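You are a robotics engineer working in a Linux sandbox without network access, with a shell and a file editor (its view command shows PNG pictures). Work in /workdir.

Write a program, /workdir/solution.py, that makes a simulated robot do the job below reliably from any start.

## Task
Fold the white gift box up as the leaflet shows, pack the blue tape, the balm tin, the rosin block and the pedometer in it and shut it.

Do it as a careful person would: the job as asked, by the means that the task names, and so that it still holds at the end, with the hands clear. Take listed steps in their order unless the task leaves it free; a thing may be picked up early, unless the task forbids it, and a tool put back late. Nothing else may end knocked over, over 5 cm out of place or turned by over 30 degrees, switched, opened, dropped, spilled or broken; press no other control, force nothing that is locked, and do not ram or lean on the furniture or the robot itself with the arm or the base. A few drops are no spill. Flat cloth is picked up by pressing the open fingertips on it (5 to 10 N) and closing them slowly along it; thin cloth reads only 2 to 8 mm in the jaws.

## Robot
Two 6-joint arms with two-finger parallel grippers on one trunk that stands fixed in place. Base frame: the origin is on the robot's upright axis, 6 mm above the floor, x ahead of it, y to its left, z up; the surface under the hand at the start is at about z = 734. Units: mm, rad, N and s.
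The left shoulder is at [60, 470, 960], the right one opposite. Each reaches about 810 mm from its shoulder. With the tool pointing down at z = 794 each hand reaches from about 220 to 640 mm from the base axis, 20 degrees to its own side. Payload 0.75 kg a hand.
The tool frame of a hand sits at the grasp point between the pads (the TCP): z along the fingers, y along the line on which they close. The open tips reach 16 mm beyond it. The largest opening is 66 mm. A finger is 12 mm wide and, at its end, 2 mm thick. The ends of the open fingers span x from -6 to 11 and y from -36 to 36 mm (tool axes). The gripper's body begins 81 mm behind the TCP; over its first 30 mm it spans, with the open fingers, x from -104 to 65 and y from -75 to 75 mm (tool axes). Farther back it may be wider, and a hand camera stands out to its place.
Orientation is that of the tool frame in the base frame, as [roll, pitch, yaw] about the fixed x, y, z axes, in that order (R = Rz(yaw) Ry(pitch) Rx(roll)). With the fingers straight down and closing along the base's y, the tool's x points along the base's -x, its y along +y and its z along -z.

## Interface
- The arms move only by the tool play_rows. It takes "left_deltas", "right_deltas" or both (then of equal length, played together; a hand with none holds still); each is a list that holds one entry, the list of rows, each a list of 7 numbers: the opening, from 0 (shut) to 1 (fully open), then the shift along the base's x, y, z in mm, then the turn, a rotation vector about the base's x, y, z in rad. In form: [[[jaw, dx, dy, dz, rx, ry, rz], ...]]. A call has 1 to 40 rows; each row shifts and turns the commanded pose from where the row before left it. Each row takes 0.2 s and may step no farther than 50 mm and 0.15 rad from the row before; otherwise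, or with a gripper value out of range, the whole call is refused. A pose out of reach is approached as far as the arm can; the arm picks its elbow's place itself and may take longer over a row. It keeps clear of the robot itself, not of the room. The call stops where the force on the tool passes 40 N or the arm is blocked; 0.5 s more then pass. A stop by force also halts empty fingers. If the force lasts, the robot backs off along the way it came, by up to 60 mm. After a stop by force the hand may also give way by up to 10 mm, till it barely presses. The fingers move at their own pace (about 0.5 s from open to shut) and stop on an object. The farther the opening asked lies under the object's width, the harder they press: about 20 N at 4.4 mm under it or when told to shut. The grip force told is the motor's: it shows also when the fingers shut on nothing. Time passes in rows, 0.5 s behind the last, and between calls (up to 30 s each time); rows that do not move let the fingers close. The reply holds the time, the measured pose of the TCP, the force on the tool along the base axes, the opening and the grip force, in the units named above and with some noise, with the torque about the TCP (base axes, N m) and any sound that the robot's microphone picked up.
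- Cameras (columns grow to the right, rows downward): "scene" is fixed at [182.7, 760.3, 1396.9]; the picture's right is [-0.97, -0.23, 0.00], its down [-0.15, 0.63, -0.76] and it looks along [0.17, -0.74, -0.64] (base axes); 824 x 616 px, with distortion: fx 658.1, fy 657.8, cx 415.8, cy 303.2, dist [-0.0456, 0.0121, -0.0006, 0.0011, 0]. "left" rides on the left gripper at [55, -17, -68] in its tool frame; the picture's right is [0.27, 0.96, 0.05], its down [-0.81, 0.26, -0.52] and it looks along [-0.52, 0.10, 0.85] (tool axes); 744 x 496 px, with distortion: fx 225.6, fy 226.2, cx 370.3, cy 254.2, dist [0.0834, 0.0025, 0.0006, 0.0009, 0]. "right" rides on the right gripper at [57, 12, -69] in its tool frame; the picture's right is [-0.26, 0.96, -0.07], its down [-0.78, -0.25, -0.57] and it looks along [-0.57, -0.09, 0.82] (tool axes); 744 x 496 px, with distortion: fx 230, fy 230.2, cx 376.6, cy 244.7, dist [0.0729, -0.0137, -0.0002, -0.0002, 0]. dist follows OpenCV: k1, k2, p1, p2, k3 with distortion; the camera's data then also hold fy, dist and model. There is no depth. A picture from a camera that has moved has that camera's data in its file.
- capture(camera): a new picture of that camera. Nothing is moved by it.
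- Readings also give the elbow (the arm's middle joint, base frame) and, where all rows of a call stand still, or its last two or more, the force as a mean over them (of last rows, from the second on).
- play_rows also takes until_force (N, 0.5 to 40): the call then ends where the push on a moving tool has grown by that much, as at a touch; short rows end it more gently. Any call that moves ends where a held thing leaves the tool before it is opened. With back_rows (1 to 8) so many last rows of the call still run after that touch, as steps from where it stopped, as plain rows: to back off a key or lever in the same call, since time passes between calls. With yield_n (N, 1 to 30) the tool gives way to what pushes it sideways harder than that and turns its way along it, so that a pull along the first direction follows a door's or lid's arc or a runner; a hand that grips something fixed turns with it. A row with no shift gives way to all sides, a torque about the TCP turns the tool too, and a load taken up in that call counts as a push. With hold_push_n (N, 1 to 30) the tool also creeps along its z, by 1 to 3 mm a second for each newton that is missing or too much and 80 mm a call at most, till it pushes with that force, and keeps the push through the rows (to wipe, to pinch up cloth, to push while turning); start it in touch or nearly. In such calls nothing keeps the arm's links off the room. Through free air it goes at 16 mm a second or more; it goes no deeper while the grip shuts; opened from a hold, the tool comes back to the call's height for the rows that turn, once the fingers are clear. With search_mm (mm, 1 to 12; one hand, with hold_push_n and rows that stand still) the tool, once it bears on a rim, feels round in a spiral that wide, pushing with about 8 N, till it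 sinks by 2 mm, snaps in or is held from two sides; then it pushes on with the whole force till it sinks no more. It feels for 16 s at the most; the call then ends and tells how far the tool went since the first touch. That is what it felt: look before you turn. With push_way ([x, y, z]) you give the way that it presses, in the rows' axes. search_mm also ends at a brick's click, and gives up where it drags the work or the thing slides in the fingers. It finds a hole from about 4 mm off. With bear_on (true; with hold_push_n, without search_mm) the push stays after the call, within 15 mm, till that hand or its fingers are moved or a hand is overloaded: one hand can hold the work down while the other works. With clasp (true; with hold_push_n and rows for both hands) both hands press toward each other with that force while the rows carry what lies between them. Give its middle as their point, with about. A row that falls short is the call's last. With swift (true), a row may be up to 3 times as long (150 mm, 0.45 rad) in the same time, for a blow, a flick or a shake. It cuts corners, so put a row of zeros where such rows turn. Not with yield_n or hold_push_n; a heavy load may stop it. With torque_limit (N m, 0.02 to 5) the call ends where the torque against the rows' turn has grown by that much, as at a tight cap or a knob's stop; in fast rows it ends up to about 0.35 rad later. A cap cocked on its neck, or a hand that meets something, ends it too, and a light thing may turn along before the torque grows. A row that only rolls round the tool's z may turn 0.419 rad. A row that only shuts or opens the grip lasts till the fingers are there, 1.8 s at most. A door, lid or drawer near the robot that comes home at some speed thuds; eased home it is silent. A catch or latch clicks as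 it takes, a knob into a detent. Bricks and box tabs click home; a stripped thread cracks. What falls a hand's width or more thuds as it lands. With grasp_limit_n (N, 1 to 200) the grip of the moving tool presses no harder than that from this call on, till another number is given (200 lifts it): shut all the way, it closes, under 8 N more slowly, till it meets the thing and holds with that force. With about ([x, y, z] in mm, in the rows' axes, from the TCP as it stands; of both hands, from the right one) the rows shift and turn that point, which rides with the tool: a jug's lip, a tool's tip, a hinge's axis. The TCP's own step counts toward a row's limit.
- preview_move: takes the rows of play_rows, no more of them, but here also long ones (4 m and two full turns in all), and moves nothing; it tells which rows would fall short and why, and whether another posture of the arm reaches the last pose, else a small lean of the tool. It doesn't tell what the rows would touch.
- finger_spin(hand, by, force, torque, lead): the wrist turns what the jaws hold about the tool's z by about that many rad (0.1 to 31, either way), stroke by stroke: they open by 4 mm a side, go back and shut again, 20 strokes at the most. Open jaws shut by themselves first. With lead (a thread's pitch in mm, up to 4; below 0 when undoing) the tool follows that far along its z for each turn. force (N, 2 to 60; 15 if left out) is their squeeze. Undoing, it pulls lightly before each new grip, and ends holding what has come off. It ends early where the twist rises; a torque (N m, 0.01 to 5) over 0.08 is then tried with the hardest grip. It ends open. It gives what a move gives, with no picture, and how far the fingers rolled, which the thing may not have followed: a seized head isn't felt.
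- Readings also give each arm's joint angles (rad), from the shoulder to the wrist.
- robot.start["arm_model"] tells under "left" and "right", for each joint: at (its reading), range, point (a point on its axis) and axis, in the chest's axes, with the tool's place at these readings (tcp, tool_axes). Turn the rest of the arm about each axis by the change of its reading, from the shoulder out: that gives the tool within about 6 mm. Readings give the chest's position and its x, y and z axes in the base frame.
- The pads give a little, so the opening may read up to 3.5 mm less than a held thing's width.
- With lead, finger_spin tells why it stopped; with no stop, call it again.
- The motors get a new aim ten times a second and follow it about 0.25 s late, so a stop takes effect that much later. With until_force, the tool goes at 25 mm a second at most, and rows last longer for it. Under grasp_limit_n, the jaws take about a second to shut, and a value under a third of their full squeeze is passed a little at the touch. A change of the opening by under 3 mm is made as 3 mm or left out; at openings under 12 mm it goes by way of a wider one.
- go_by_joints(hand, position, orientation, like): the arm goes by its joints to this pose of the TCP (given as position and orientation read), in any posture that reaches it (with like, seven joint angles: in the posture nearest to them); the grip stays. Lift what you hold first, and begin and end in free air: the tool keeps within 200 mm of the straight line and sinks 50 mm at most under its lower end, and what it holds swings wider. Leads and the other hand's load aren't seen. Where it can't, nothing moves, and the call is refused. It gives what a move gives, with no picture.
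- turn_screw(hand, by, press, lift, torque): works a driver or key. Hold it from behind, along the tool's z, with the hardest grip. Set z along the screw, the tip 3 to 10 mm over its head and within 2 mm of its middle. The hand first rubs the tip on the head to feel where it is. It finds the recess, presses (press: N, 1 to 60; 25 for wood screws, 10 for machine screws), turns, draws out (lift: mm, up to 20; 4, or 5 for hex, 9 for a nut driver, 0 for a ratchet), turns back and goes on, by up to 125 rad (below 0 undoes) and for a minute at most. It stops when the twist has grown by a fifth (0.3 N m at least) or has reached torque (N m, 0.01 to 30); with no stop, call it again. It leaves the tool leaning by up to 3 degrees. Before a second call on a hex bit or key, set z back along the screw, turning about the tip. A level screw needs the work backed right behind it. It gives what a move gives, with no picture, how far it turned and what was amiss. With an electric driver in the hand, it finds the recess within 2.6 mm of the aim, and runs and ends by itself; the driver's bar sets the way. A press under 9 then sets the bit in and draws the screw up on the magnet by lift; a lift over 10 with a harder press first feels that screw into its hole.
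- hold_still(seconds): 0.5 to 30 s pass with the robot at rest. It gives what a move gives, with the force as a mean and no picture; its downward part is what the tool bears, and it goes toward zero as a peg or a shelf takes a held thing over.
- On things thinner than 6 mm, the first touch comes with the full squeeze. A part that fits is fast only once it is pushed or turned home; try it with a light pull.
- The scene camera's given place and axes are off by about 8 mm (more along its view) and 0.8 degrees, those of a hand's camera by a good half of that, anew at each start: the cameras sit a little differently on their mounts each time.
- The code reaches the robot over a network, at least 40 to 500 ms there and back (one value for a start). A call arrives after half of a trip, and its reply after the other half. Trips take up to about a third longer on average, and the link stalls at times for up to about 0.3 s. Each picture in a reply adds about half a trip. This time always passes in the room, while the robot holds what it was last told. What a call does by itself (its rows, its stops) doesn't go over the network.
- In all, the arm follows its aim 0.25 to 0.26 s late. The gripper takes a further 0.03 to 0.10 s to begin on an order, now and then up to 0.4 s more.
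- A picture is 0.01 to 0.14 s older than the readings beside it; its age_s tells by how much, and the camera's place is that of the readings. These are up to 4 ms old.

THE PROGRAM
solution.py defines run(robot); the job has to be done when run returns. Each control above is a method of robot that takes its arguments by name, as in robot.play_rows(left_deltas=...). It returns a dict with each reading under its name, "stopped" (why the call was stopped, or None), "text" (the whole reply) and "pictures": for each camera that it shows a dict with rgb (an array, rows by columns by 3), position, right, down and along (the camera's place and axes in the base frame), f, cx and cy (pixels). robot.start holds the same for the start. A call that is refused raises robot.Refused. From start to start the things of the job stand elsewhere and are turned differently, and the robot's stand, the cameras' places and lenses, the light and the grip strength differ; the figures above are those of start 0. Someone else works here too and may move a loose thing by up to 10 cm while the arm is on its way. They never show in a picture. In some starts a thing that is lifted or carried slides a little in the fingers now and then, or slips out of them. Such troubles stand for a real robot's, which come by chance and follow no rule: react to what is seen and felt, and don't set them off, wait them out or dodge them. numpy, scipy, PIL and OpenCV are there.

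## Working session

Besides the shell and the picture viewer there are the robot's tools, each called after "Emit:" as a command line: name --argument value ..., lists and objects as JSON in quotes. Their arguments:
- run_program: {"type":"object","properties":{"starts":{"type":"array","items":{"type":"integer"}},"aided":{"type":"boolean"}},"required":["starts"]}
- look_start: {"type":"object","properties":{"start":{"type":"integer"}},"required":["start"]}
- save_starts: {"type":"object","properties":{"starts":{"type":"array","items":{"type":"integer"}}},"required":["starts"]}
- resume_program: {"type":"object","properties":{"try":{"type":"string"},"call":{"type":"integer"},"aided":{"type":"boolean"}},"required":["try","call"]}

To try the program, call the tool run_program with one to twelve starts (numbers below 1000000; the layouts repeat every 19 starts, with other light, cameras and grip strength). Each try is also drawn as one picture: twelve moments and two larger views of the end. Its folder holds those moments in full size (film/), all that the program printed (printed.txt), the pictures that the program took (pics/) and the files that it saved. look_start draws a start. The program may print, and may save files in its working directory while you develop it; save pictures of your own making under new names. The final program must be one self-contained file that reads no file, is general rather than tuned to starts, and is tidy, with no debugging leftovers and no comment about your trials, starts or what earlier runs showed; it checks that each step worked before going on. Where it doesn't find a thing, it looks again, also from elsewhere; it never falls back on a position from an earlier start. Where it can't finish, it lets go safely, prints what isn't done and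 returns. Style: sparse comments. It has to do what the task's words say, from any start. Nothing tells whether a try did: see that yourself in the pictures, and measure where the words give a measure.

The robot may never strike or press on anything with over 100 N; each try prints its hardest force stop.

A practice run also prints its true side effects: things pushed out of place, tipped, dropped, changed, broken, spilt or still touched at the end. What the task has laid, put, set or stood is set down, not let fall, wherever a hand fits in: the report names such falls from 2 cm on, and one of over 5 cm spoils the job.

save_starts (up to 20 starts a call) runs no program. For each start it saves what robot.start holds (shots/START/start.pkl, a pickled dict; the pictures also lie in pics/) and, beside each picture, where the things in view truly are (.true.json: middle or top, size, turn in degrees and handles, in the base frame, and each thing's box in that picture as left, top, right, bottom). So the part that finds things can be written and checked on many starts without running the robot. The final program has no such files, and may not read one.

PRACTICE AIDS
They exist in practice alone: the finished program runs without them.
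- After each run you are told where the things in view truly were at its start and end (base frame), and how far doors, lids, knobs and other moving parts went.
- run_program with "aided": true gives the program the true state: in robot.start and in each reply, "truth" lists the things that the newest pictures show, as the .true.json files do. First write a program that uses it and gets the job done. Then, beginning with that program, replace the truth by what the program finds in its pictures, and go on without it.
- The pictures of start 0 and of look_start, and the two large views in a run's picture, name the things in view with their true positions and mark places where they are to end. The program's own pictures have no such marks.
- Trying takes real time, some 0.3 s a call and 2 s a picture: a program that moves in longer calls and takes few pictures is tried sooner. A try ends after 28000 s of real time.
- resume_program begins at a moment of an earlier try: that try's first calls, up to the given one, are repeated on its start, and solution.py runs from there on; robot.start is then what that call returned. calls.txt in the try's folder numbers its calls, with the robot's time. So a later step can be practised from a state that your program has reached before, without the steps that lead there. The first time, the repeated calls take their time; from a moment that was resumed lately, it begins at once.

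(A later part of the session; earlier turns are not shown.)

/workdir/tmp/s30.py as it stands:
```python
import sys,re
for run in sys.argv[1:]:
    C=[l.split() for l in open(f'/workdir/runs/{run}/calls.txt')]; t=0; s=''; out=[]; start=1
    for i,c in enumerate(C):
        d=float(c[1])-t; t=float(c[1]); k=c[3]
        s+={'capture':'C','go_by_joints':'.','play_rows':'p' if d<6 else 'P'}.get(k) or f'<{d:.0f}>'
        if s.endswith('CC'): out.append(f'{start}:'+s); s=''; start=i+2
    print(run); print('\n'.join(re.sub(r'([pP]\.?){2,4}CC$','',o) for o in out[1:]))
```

View /workdir/tmp/a.png

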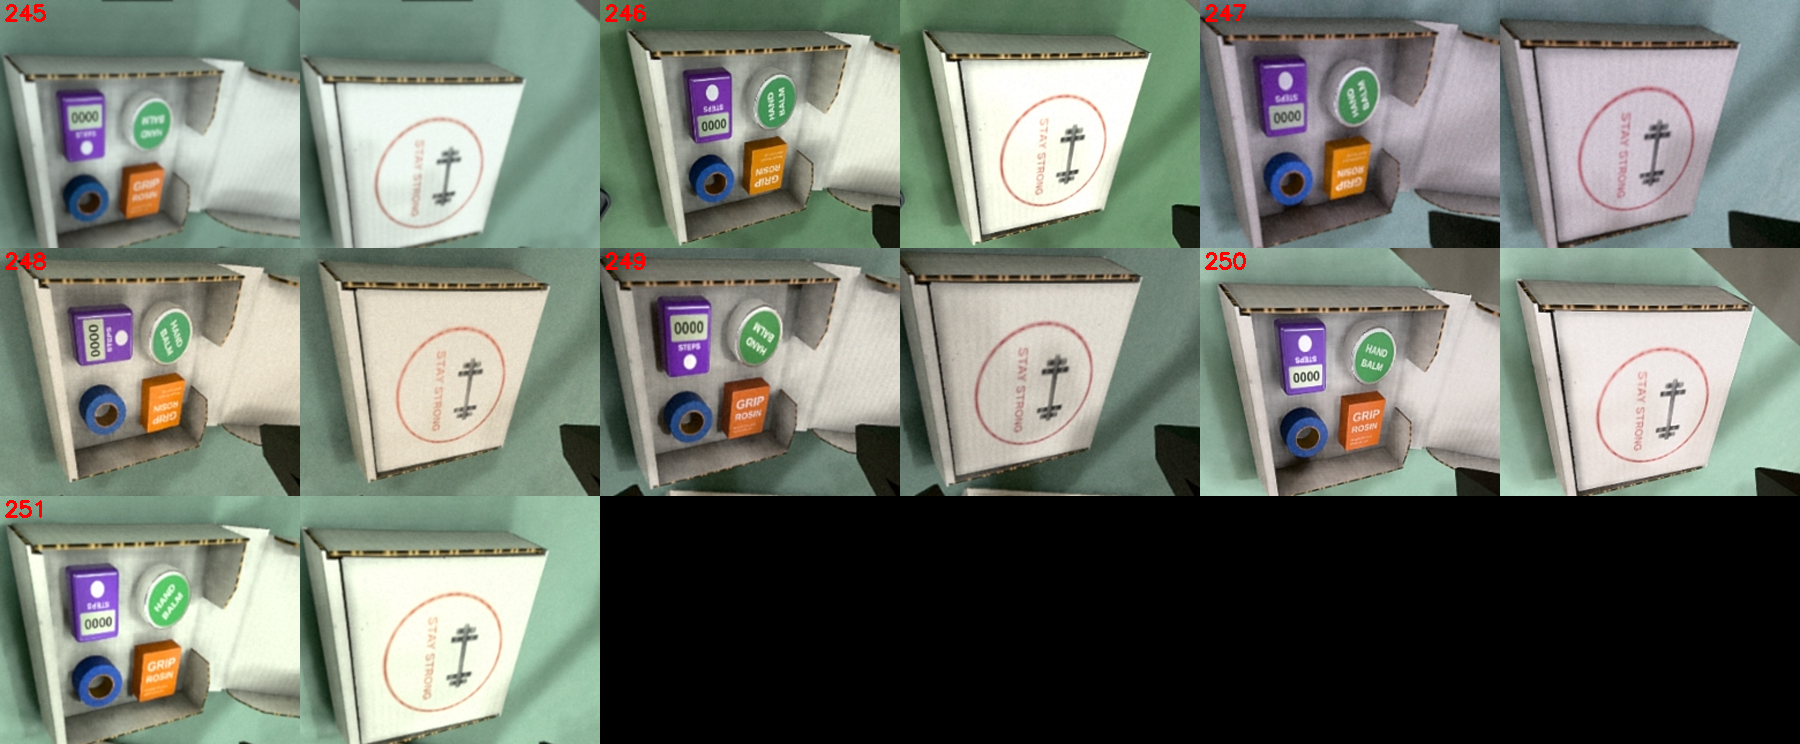

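View /workdir/runs/103_start247/film.png

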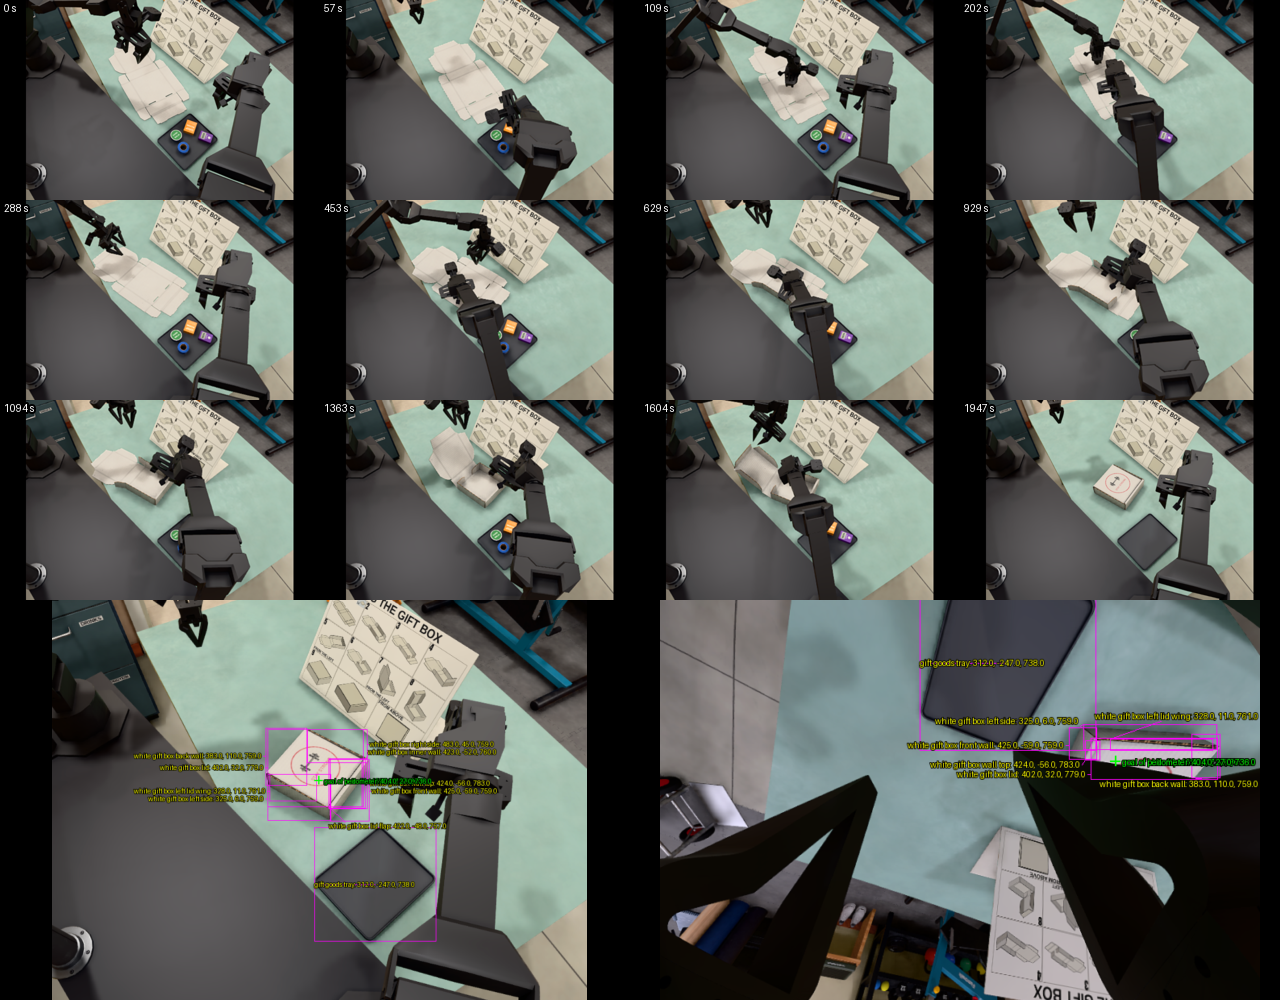

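```bash
cd /workdir && head -5 runs/103_start247/calls.txt; for d in runs/102_* runs/103_*; do n=$(basename $d); echo "$n calls=$(wc -l < $d/calls.txt) segs=$(python3 tmp/s30.py $n | wc -l) $(grep -ci 'left the\|held\|stopp\|thud' $d/calls.txt)"; done; python3 tmp/s30.py 103_start245 103_start247; sed -n '1742,2045p' solution.py
```

```text
1 0.1 s capture
2 2.8 s play_rows
3 3.6 s go_by_joints
4 7.1 s play_rows
5 7.9 s go_by_joints
102_start233 calls=736 segs=32 0
102_start234 calls=763 segs=35 0
102_start235 calls=752 segs=33 0
102_start236 calls=748 segs=33 0
102_start237 calls=746 segs=32 0
102_start238 calls=745 segs=33 0
102_start239 calls=720 segs=32 0
102_start240 calls=716 segs=32 0
102_start241 calls=692 segs=31 0
102_start242 calls=703 segs=31 0
102_start243 calls=786 segs=34 0
102_start244 calls=679 segs=30 0
103_start245 calls=673 segs=30 0
103_start246 calls=712 segs=32 0
103_start247 calls=735 segs=32 0
103_start248 calls=683 segs=30 0
103_start249 calls=715 segs=32 0
103_start250 calls=691 segs=31 0
103_start251 calls=685 segs=30 0
103_start245
69:PCppppppppp.
88:pPCpCpCPPCpCPpCPCpCPCpCpCPpCpCpppppppppp.pppppppp
144:pCpppCppppPPpp
166:PCppppCppppPPpp
189:PCpppppCppPp<11>P
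211:PCppPpCppppPp<11>Pp.
235:PCpppCpPp<6>
253:PCppppCpPp<6>P
273:PCpppCpp<6>
290:PCppPpCppp<6>p.
310:pCppPpCpppp<4>pp.pp
334:PCpppCpPP.ppppppp
359:PCpppp
372:
376:pCppPpCpPp<6>P.
396:PCppppPpCpPp<6>P.
418:PpCppppppppppPp<11>Pp.p
445:PCppppp
459:
463:PCpppppCpppPpp<8>pp
488:PCpppPCpppPpp<8>pp
512:PCppPpCppppppPpp<8>Pp
539:pC
545:pCpCppppPpppppp.pC
567:pCpCppppPpppp.pC
587:pCpCppppppppp.pC
607:pCPCppppPppppp.pCpC
630:pCppppp
644:pCppppPpPPppppppppp<16>
103_start247
68:PCppppppppppp.
89:PCppppppppp.
108:pPCpCpCPpCpCPpCpCpCPCPCpCPpCPCPppppppp.ppppppppp
163:pCppppppCppppPPpp
188:PCppppCppppPPpp
211:PpCppppppCpPp<11>Pp.
235:PCpppppPpCpPp<11>Pp.
259:PCpppCppPp<6>
278:PCpppppCppppPp<6>P
302:PCpppCppp<6>
320:PCpppPpCpppp<6>p.
342:PCppppppppp.
361:pCppPpCpppp<4>pp.pp
385:PCpppCpPP.ppppppppp
412:PCppppppp
428:
432:pCppppPpCpPp<6>
453:PCppPpCppPp<6>P.
474:PpCppppppppppPp<11>Pp.p
501:PCppppp
515:
519:PCppPpCppppPpp<8>pp
544:PCpppCpppppPpp<8>pp
569:PCppppPCpppPPp<8>Pp
594:PC
600:PCpCppppppPppppppp.PC
625:PCpCpppppppppppp.pC
648:PCpCpppppPpppp.PC
669:PCPCpppppppppp.pCpC
692:pCppppppp
708:pCppPpPPppppppppp<16>
# ---------------------------------------------------------------- the job

# A fold is done once its panel stands at the least angle and its tabs have clicked.
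# After tells what angles the stroke usually leaves.
Fold = namedtuple("Fold", "stroke hand panel least after play tabs attempts", defaults=[Folder.stroke, 0, 4])

FRONT = [Fold(Folder.start_side, "left", "left side", 6, {"left side": 13}),
         Fold(Folder.start_side, "right", "right side", 6, {"right side": 10, "left side": 20}),
         Fold(Folder.fold_side, "right", "left side", 68,
              {"left side": 87, "left front ear": -18, "left back ear": -18}),
         Fold(Folder.fold_side, "left", "right side", 68,
              {"right side": 87, "right front ear": -12, "right back ear": -12}),
         Fold(Folder.fold_ear, "right", "left front ear", 76, {"left front ear": 86}),
         Fold(Folder.fold_ear, "right", "right front ear", 76, {"right front ear": 86}),
         Fold(Folder.straighten_side, "right", "left side", 84, {"left side": 87}),
         Fold(Folder.straighten_side, "left", "right side", 84, {"right side": 87}),
         Fold(Folder.start_front, "left", "front", 14, {"front": 22}),
         Fold(Folder.roll_front, "right", "inner", 80, {"front": 90, "top": 82, "inner": 97}, tabs=2, attempts=6)]
BACK = [Fold(Folder.fold_ear, "left", "left back ear", 76, {"left back ear": 87}),
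        Fold(Folder.fold_ear, "left", "right back ear", 76, {"right back ear": 87}),
        Fold(Folder.raise_lid, "left", "back", 30, {"back": 42, "lid": 12}, Folder.tip_and_lift)]
LID = [Fold(Folder.bend, "left", "right wing", 84, {"right wing": 89}),
       Fold(Folder.bend, "left", "left wing", 84, {"left wing": 89, "flap": -18}),
       Fold(Folder.bend, "left", "flap", 62, {"flap": 70, "back": 24})]
SPOTS = (35, 35), (-35, 35), (35, -33), (-35, -33)


class Job(Folder):
    STAGES = {"find_blank": "finding the box", "map_table": "finding the tray", "make_room": "laying the box out",
              "recalibrate": "measuring the box", "fold_front": "folding the sides and the front",
              "fold_back": "folding the back", "fold_lid": "folding the wings and the flap",
              "pack": "packing the goods", "return_tray": "putting the tray back", "shut": "shutting the lid"}

    def crowding(self, P, trays):
        """The cost of having the box's low points P close to other things."""
        rooms = [self.table.read(self.table.to_things, P)] + [outside(apply(inv(T), P), TRAY) for T in trays]
        return 3 * sum(tight(room.min(), 25) for room in rooms)

    def choices(self, fold):
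        return fold.stroke(self, getattr(self, fold.hand), fold.panel)

    def burdens(self, folds, trays, more=()):
        """What makes it hard to do the folds, and more strokes, where the box is."""
        now, P = self.box, self.box.balls()[:, :3]
        yield self.crowding(P[P[:, 2] < self.ground + 20], trays) + 3 * tight(P[:, 0].min() - TRUNK_X, 25)
        yield 3 * tight(self.table.read(self.table.to_edge, now.place[None, :3, 3])[0] - 94, 25)
        for fold in folds:
            if self.box.angles[fold.panel] < fold.least:
                yield self.weigh(*self.choices(fold))[1]
                self.box = self.box.folded(**fold.after)
        for stroke in more:
            yield self.weigh(*stroke())[1]

    def station(self, wish, *work):
        """The place near the wished one with the least burden for the work, and its cost."""
        now, tried = self.box, set()
        best, least = np.zeros(3), np.inf
        straight, slanted = np.array([0 * X, X, Y, Z, -X, -Y, -Z]), np.array([*product((0, 1, -1), repeat=3)])
        for steps, enough in ((3 * straight, 0.9), (straight, 0.9), (slanted * (1, 4, 1), 3 + len(work[0]) / 5)):
            while least > enough and (fresh := [offset for offset in best + steps if tuple(offset) not in tried]):
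                offset = fresh[0]
                tried.add(tuple(offset))
                self.box = Box(shift(*offset[:2] * 10, 0) @ wish @ pose(rot(Z * offset[2] * 0.05)), now.angles)
                if (cost := sum_below(self.burdens(*work), least) + (norm(offset) / 7) ** 2) < least:
                    best, least, place = offset, cost, self.box.place
        self.box = now
        return place, least

    def wish(self, x, y, yaw):
        return level(x, y, self.box.place[2, 3], rad(yaw))

    def bring_box(self, goal, within):
        for _ in range(4):
            mm, angle = gap(self.box.place, goal)
            if max(mm, 200 * angle) < within:
                return
            with self.trial():
                (self.carry if self.box.angles["inner"] > 70 else self.drag)(goal)
            self.observe(("back", "lid") if self.box.angles["back"] > 5 else ())

    def make_ready(self, folds, more=()):
        """Bring the box back where it has strayed far, and shift it where the next stroke would be cramped."""
        self.bring_box(self.site, 45)
        for _ in range(3):
            now = self.box
            burden, self.box = sum(self.burdens(folds, [self.tray], more)), now
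            if burden < 2:
                return
            site, least = self.station(now.place, folds, [self.tray], more)
            if least > burden - 1:
                return
            self.site = site
            self.bring_box(site, 8)

    def move_tray(self, goal):
        def crowded(grip, *_):
            return tight(min(good.distance(grip[:3, 3]) for good in loose), 30) if loose else 0

        loose = [good for good in self.goods if not good.packed]
        for tries in range(4):
            self.find_tray()
            mm, angle = gap(self.tray, goal)
            if max(mm, 100 * angle) < 15 + 6 * tries:
                return
            if loose:
                self.find_goods(loose, self.tray)
            P, along, _ = rim(TRAY - 2, 12, TRAY_FLOOR + 0.5, 30)
            grips = [self.tray @ tool(p, deg(np.arctan2(a[1], a[0]))) for p, a in zip(P, along)]
            grips.sort(key=lambda T: abs(np.cross(T[:3, 3] - self.tray[:3, 3], goal[:3, 3] - self.tray[:3, 3])[2]))
            with self.trial():
                option, = self.choose(self.pinches(self.right, grips[:10], goal @ inv(self.tray), 22, cost=crowded))
                self.hover(option)
                self.perform(option)
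                self.tray = goal
        raise Failed("the tray would not slide")

    def make_room(self):
        wish = self.wish(382, 90, 8)
        self.site, cost = self.station(wish, FRONT, [self.tray])
        site, least = self.station(wish, FRONT, [])
        if cost > least + 2.5:
            self.site, card, outline = site, Box(site).balls()[:, :3], rim(TRAY, 12, 0)[0]

            def unfit(T):
                room = self.table.read(np.minimum(self.table.to_edge, self.table.to_things), apply(T, outline)).min()
                return self.crowding(card, [T]) + tight(room, 30) + norm(T[:2, 3] - (400, -250)) / 300

            places = [shift(x, y, 0) @ self.tray for x in range(-150, 151, 15) for y in range(-360, 0, 15)]
            self.move_tray(min(places, key=unfit))
        self.observe()
        self.bring_box(self.site, 20)

    def recalibrate(self):
        self.survey.new_place(self.box.place)
        self.calibrate_arms()

    def fold(self, folds):
        """Do the first fold that is not as it should be, until all are."""
        def due(i):
            later = [k for k in range(i + 1, len(folds)) if folds[k].panel == folds[i].panel]
            missed = any(tries[k] >= max(tries[i], 1) for k in later)
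            least = max(folds[i].least * (1 - 0.025 * tries[i]), 25 * missed)
            return self.box.angles[folds[i].panel] < least or self.clicks < folds[i].tabs

        names, tries = list(dict.fromkeys(name for fold in folds for name in fold.after)), [0] * len(folds)
        while True:
            self.observe(names)
            if (i := next(filter(due, range(len(folds))), None)) is None:
                return
            fold, self.attempt = folds[i], tries[i]
            if self.attempt == fold.attempts:
                raise Failed(f"the {fold.panel} would not fold")
            tries[i] += 1
            self.make_ready([fold])
            with self.trial():
                fold.play(self, *self.choose(*self.choices(fold)))
                self.box = self.box.folded(**fold.after)

    def fold_front(self):
        self.fold(FRONT)

    def fold_back(self):
        self.site, _ = self.station(self.wish(400, 45, 12), BACK, [self.tray])
        self.bring_box(self.site, 15)
        self.fold(BACK)

    def fold_lid(self):
        self.site, _ = self.station(self.wish(390, 45, 20), LID, [self.tray])
        self.bring_box(self.site, 15)
        self.fold(LID)

    def transfers(self, good, spot):
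        """Options that pick a good up and lay it on a spot in the box, with the same lean at both ends."""
        others, lid = [other for other in self.goods if other is not good], self.box.balls(["lid", "flap", "left wing"])

        def jaw(spin):
            return min(OPEN, 16 + (good.width if good.round or spin % 180 else 2 * good.half[1]))

        def tips(spin):
            return apply(good.place @ tool((0, 0, 0), spin), np.outer((-1, 1), Y * (jaw(spin) / 2 + 4)))

        def at_rim(spin):
            beyond = outside(apply(inv(self.tray), tips(spin)), TRAY)
            return beyond.max() > -10 and beyond.min() < 5

        def path(spin, lean, turned):
            L, height = pose(rot(Y * rad(lean))), 7 + at_rim(spin) * (2 + abs(lean) / 10)
            pick = good.place @ tool((0, 0, height), spin) @ L, jaw(spin)
            lay = self.box.place @ tool((*spot, height + CARD / 2), turned) @ L, jaw(spin) - 7
            return [(pick[0] @ shift(0, 0, -70), pick[1]), pick, lay, above(lay, 65)]

        def crowded(spin, *more):
            T, opening = path(spin, *more)[1]
            B = hand_balls(inv(self.box.place) @ T, opening)
            walls = tight((np.hypot(outside(B, 82), np.maximum(B[:, 2] - WALL, 0)) - B[:, 3]).min(), 9)
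            neighbours = sum(tight(other.distance(tips(spin)).min(), 20) for other in others)
            return 2 * (walls + neighbours) + 0.5 * at_rim(spin) + (opening - jaw(90)) / 10

        choices = range(0, 360, 20 if good.round else 90), (0, -15, 15, -25, 25, -35, 35), (0, 90, 180, 270)
        return [option for arm in (self.arms if self.in_box(good) else [self.right])
                for option in options(arm, path, *choices, cost=crowded, avoid=lid, smooth=False)],

    def transfer(self, good, option):
        arm, planned = option.arm, good.place
        self.hover(option)
        if not good.find([good.view, self.look(arm)], self.ground + TRAY_FLOOR):
            raise Failed(f"the {good.name} has moved")
        good.place[:3, :3] = planned[:3, :3]
        _, (A, _), (B, jaw), _ = option.path()
        self.near(arm, A @ shift(0, 0, -26))
        self.work(arm, A)
        if arm.at[2, 3] > A[2, 3] + 8:
            raise Failed(f"a finger did not get past the {good.name}")
        self.grip(arm, 0)
        width = arm.width
        if not good.width - 7 < width < jaw + 3:
            raise Failed(f"the {good.name} is not in the fingers")
        ways = []
        for t in np.linspace(0, 1, 12):
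            p, q = blend(A, B, t)[:3, 3], arm.joints(A) * (1 - t) + arm.joints(B) * t
            R = arm.fk(q + arm.offset)[:3, :3]
            height = np.interp(outside(apply(inv(self.box.place), p), 88), (60, 110), (66, 36))
            tilt = norm(R[:2] @ A[2, :3])
            ways.append(pose(R, p + Z * (height + 35 * tilt)))
        self.move(arm, ways[0])
        self.swing(arm, [arm.joints(T) for T in ways[1:]], 0)
        for step in partial(self.near, arm, B, 10), partial(self.work, arm, B), partial(self.grip, arm, width + 11):
            if abs(arm.width - width) > 6:
                raise Failed(f"the {good.name} has slipped")
            step()
        self.leave(arm, 70)

    def in_box(self, good):
        spot = apply(inv(self.box.place), good.place[:3, 3])[:2]
        return tuple(spot) if outside(spot, 64) < 0 else None

    def free_spot(self):
        taken = [good.packed for good in self.goods if good.packed]
        return max(SPOTS, key=lambda spot: min([55, *(abs(vec(*spot) - other).max() for other in taken)]))

    def pack(self):
        self.find_goods(self.goods, self.tray)
        for good in self.goods:
            for tries in range(5):
                spot, laid = self.free_spot(), False
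                self.observe(("back", "lid"))
                if self.in_box(good):
                    self.find_goods([good], self.box.place)
                else:
                    self.make_ready([], [partial(self.transfers, good, spot)])
                    self.find_goods([good], self.tray, self.box.place)
                with self.trial():
                    self.transfer(good, *self.choose(*self.transfers(good, spot)))
                    laid = True
                self.find_goods([good], self.box.place, self.tray)
                if self.in_box(good) and (laid or tries > 2):
                    good.packed = self.in_box(good)
                    break
            else:
                raise Failed(f"the {good.name} could not be laid in the box")

    def shut(self):
        for tries in range(5):
            self.observe(("back", "lid", "flap"))
            if self.box.angles["back"] + self.box.angles["lid"] > 168:
                return
            if tries == 4:
                raise Failed("the lid would not stay shut")
            if tries:
                self.fold(LID[:2])
            self.make_ready([], [self.closings])
            with self.trial():
                self.close_lid(*self.choose(*self.closings()))
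                self.box = self.box.folded(back=88, lid=93, flap=87)

    def return_tray(self):
        """Put the tray back if it was moved aside, or has been nudged far."""
        home = self.table.tray
        if self.tray is home:
            with suppress(Failed):
                self.find_tray()
            mm, angle = gap(self.tray, home)
            if max(mm, 90 * angle) < 36:
                return
        self.observe(("back", "lid"))
        wishes = [shift(0, mm, 0) @ self.box.place for mm in range(0, 400, 10)]
        wish = min(wishes, key=lambda T: self.crowding(apply(T, GRIDS["floor"]), [home]))
        self.site, _ = self.station(wish, [], [home], [self.closings])
        self.bring_box(self.site, 10)
        self.move_tray(home)


def run(robot):
    job, todo = Job(robot), dict(Job.STAGES)
    try:
        for stage in Job.STAGES:
            getattr(job, stage)()
            del todo[stage]
    except (Failed, robot.Refused) as trouble:
        job.let_go()
        print(f"Stopped: {trouble}. Not done: {', '.join(todo.values())}.")
    for arm in job.arms:
        with suppress(Failed, robot.Refused):
            job.park(arm)
```

```bash
cd /workdir && md5sum solution.py && cat > tmp/s31.py <<'E'
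import glob,re
for d in sorted(glob.glob('/workdir/runs/10[23]_*')):
    C=[l.split() for l in open(d+'/calls.txt')]; t=0; s=''; out=[]
    for c in C:
        dt=float(c[1])-t; t=float(c[1]); k=c[3]
        s+={'capture':'C','go_by_joints':'.','play_rows':'p'}.get(k) or f'<{dt:.0f}>'
        if s.endswith('CC'): out.append(s[:-2]); s=''
    sig=[]
    for o in out[1:]:
        h=re.findall(r'<(\d+)>',o)
        sig.append('h'+'+'.join(h) if h else 'c%d'%o.count('C'))
    print(d[-3:],' '.join(sig))
E
python3 tmp/s31.py
```

```text
97c84479de2aa7b0043bbfcb74332b1a  solution.py
233 c1 c1 c13 c2 c2 h11 h11 h6 h6 h6 h6 h4 c2 c1 c0 h6 h6 h11 c1 c0 h8 h8 h8 c2 c3 c3 c4 c4 c1 c2 h16
234 c1 c1 c13 c1 c2 c1 c2 h11 c1 h11 c1 h6 c1 h6 h6 h4 c2 c1 c0 h6 h6 h11 c1 c0 h8 h8 h8 c1 c3 c3 c3 c4 c1 h16
235 c1 c1 c13 c2 c1 c2 h11 h11 h6 c1 h6 h6 h6 h4 c2 c1 c0 h6 h6 h11 c1 c0 h8 h8 c1 h8 c1 c3 c3 c3 c4 h16
236 c1 c13 c2 c1 c2 h11 c1 h11 h6 c1 h6 h6 h6 h4 c2 c1 c0 h6 h6 h11 c1 c0 h8 h8 h8 c1 c3 c3 c3 c4 c1 h16
237 c1 c1 c13 c2 c2 h11 h11 h6 h6 h6 h6 h4 c2 c1 c0 h6 h6 h11 c1 c0 h8 h8 h8 c2 c3 c3 c4 c3 c1 c2 h16
238 c1 c13 c2 c2 h11 h11 h6 h6 h6 h6 h4 c2 c1 c0 h6 h6 h11 c1 c0 h8 c1 h8 c1 h8 c2 c3 c4 c3 c3 c1 c2 h16
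239 c1 c13 c2 c2 c1 h11 h11 h6 c1 h6 h6 h6 h4 c2 c1 c0 h6 h6 h11 c1 c0 h8 h8 h8 c2 c3 c3 c4 c4 c1 h16
240 c1 c13 c2 c2 c1 h11 h11 h6 h6 h6 h6 h4 c2 c1 c0 h6 h6 h11 c1 c0 h8 h8 h8 c1 c4 c3 c3 c3 c1 c2 h16
241 c1 c1 c1 c13 c2 c2 h11 h11 h6 h6 h6 h6 h4 c2 c1 c0 h6 h6 h11 c1 c0 h8 h8 h8 c1 c3 c3 c3 c4 h16
242 c1 c13 c2 c2 h11 h11 h6 h6 h6 h6 c1 h4 c2 c1 c0 h6 h6 h11 c1 c0 h8 h8 c0 h8 c1 c3 c3 c3 c4 h16
243 c1 c1 c1 c14 c2 c2 c1 h11 h11 h6 h6 h6 h6 h4 c2 c1 c0 h6 h6 h11 c1 c0 h8 h8 h8 c2 c3 c3 c4 c3 c1 c2 h16
244 c1 c13 c2 c2 h11 h11 h6 h6 h6 h6 h4 c2 c1 c0 h6 h6 h10 c1 c0 h8 h8 h8 c1 c3 c3 c3 c4 c1 h16
245 c1 c13 c2 c2 h11 h11 h6 h6 h6 h6 h4 c2 c1 c0 h6 h6 h11 c1 c0 h8 h8 h8 c1 c3 c3 c3 c4 c1 h16
246 c1 c14 c2 c2 c1 h10 h11 h6 c1 h6 h6 h6 h4 c2 c1 c0 h6 h6 h11 c1 c0 h8 h8 h8 c1 c3 c3 c3 c4 c1 h16
247 c1 c1 c13 c2 c2 h11 h11 h6 h6 h6 h6 c1 h4 c2 c1 c0 h6 h6 h11 c1 c0 h8 h8 h8 c1 c3 c3 c3 c4 c1 h16
248 c1 c13 c2 c2 h11 h11 h6 h6 h6 h6 h4 c2 c1 c0 h6 h6 h11 c1 c0 h8 h8 h8 c2 c3 c3 c4 c4 c1 h16
249 c1 c13 c2 c2 c1 h11 h11 h6 h6 h6 h6 h4 c2 c1 c0 h6 h6 h11 c1 c0 h8 c1 h8 c1 h8 c2 c4 c3 c3 c4 h16
250 c1 c14 c2 c2 c1 h11 h11 h6 c1 h6 h6 h6 h4 c2 c1 c0 h6 h6 h11 c1 c0 h8 h8 h8 c1 c3 c3 c3 c4 h16
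251 c1 c13 c2 c2 h11 h11 c1 h6 h6 h6 h4 c2 c1 c0 h6 h6 h11 c1 c0 h8 h8 h8 c1 c4 c3 c3 c4 c1 h16
```

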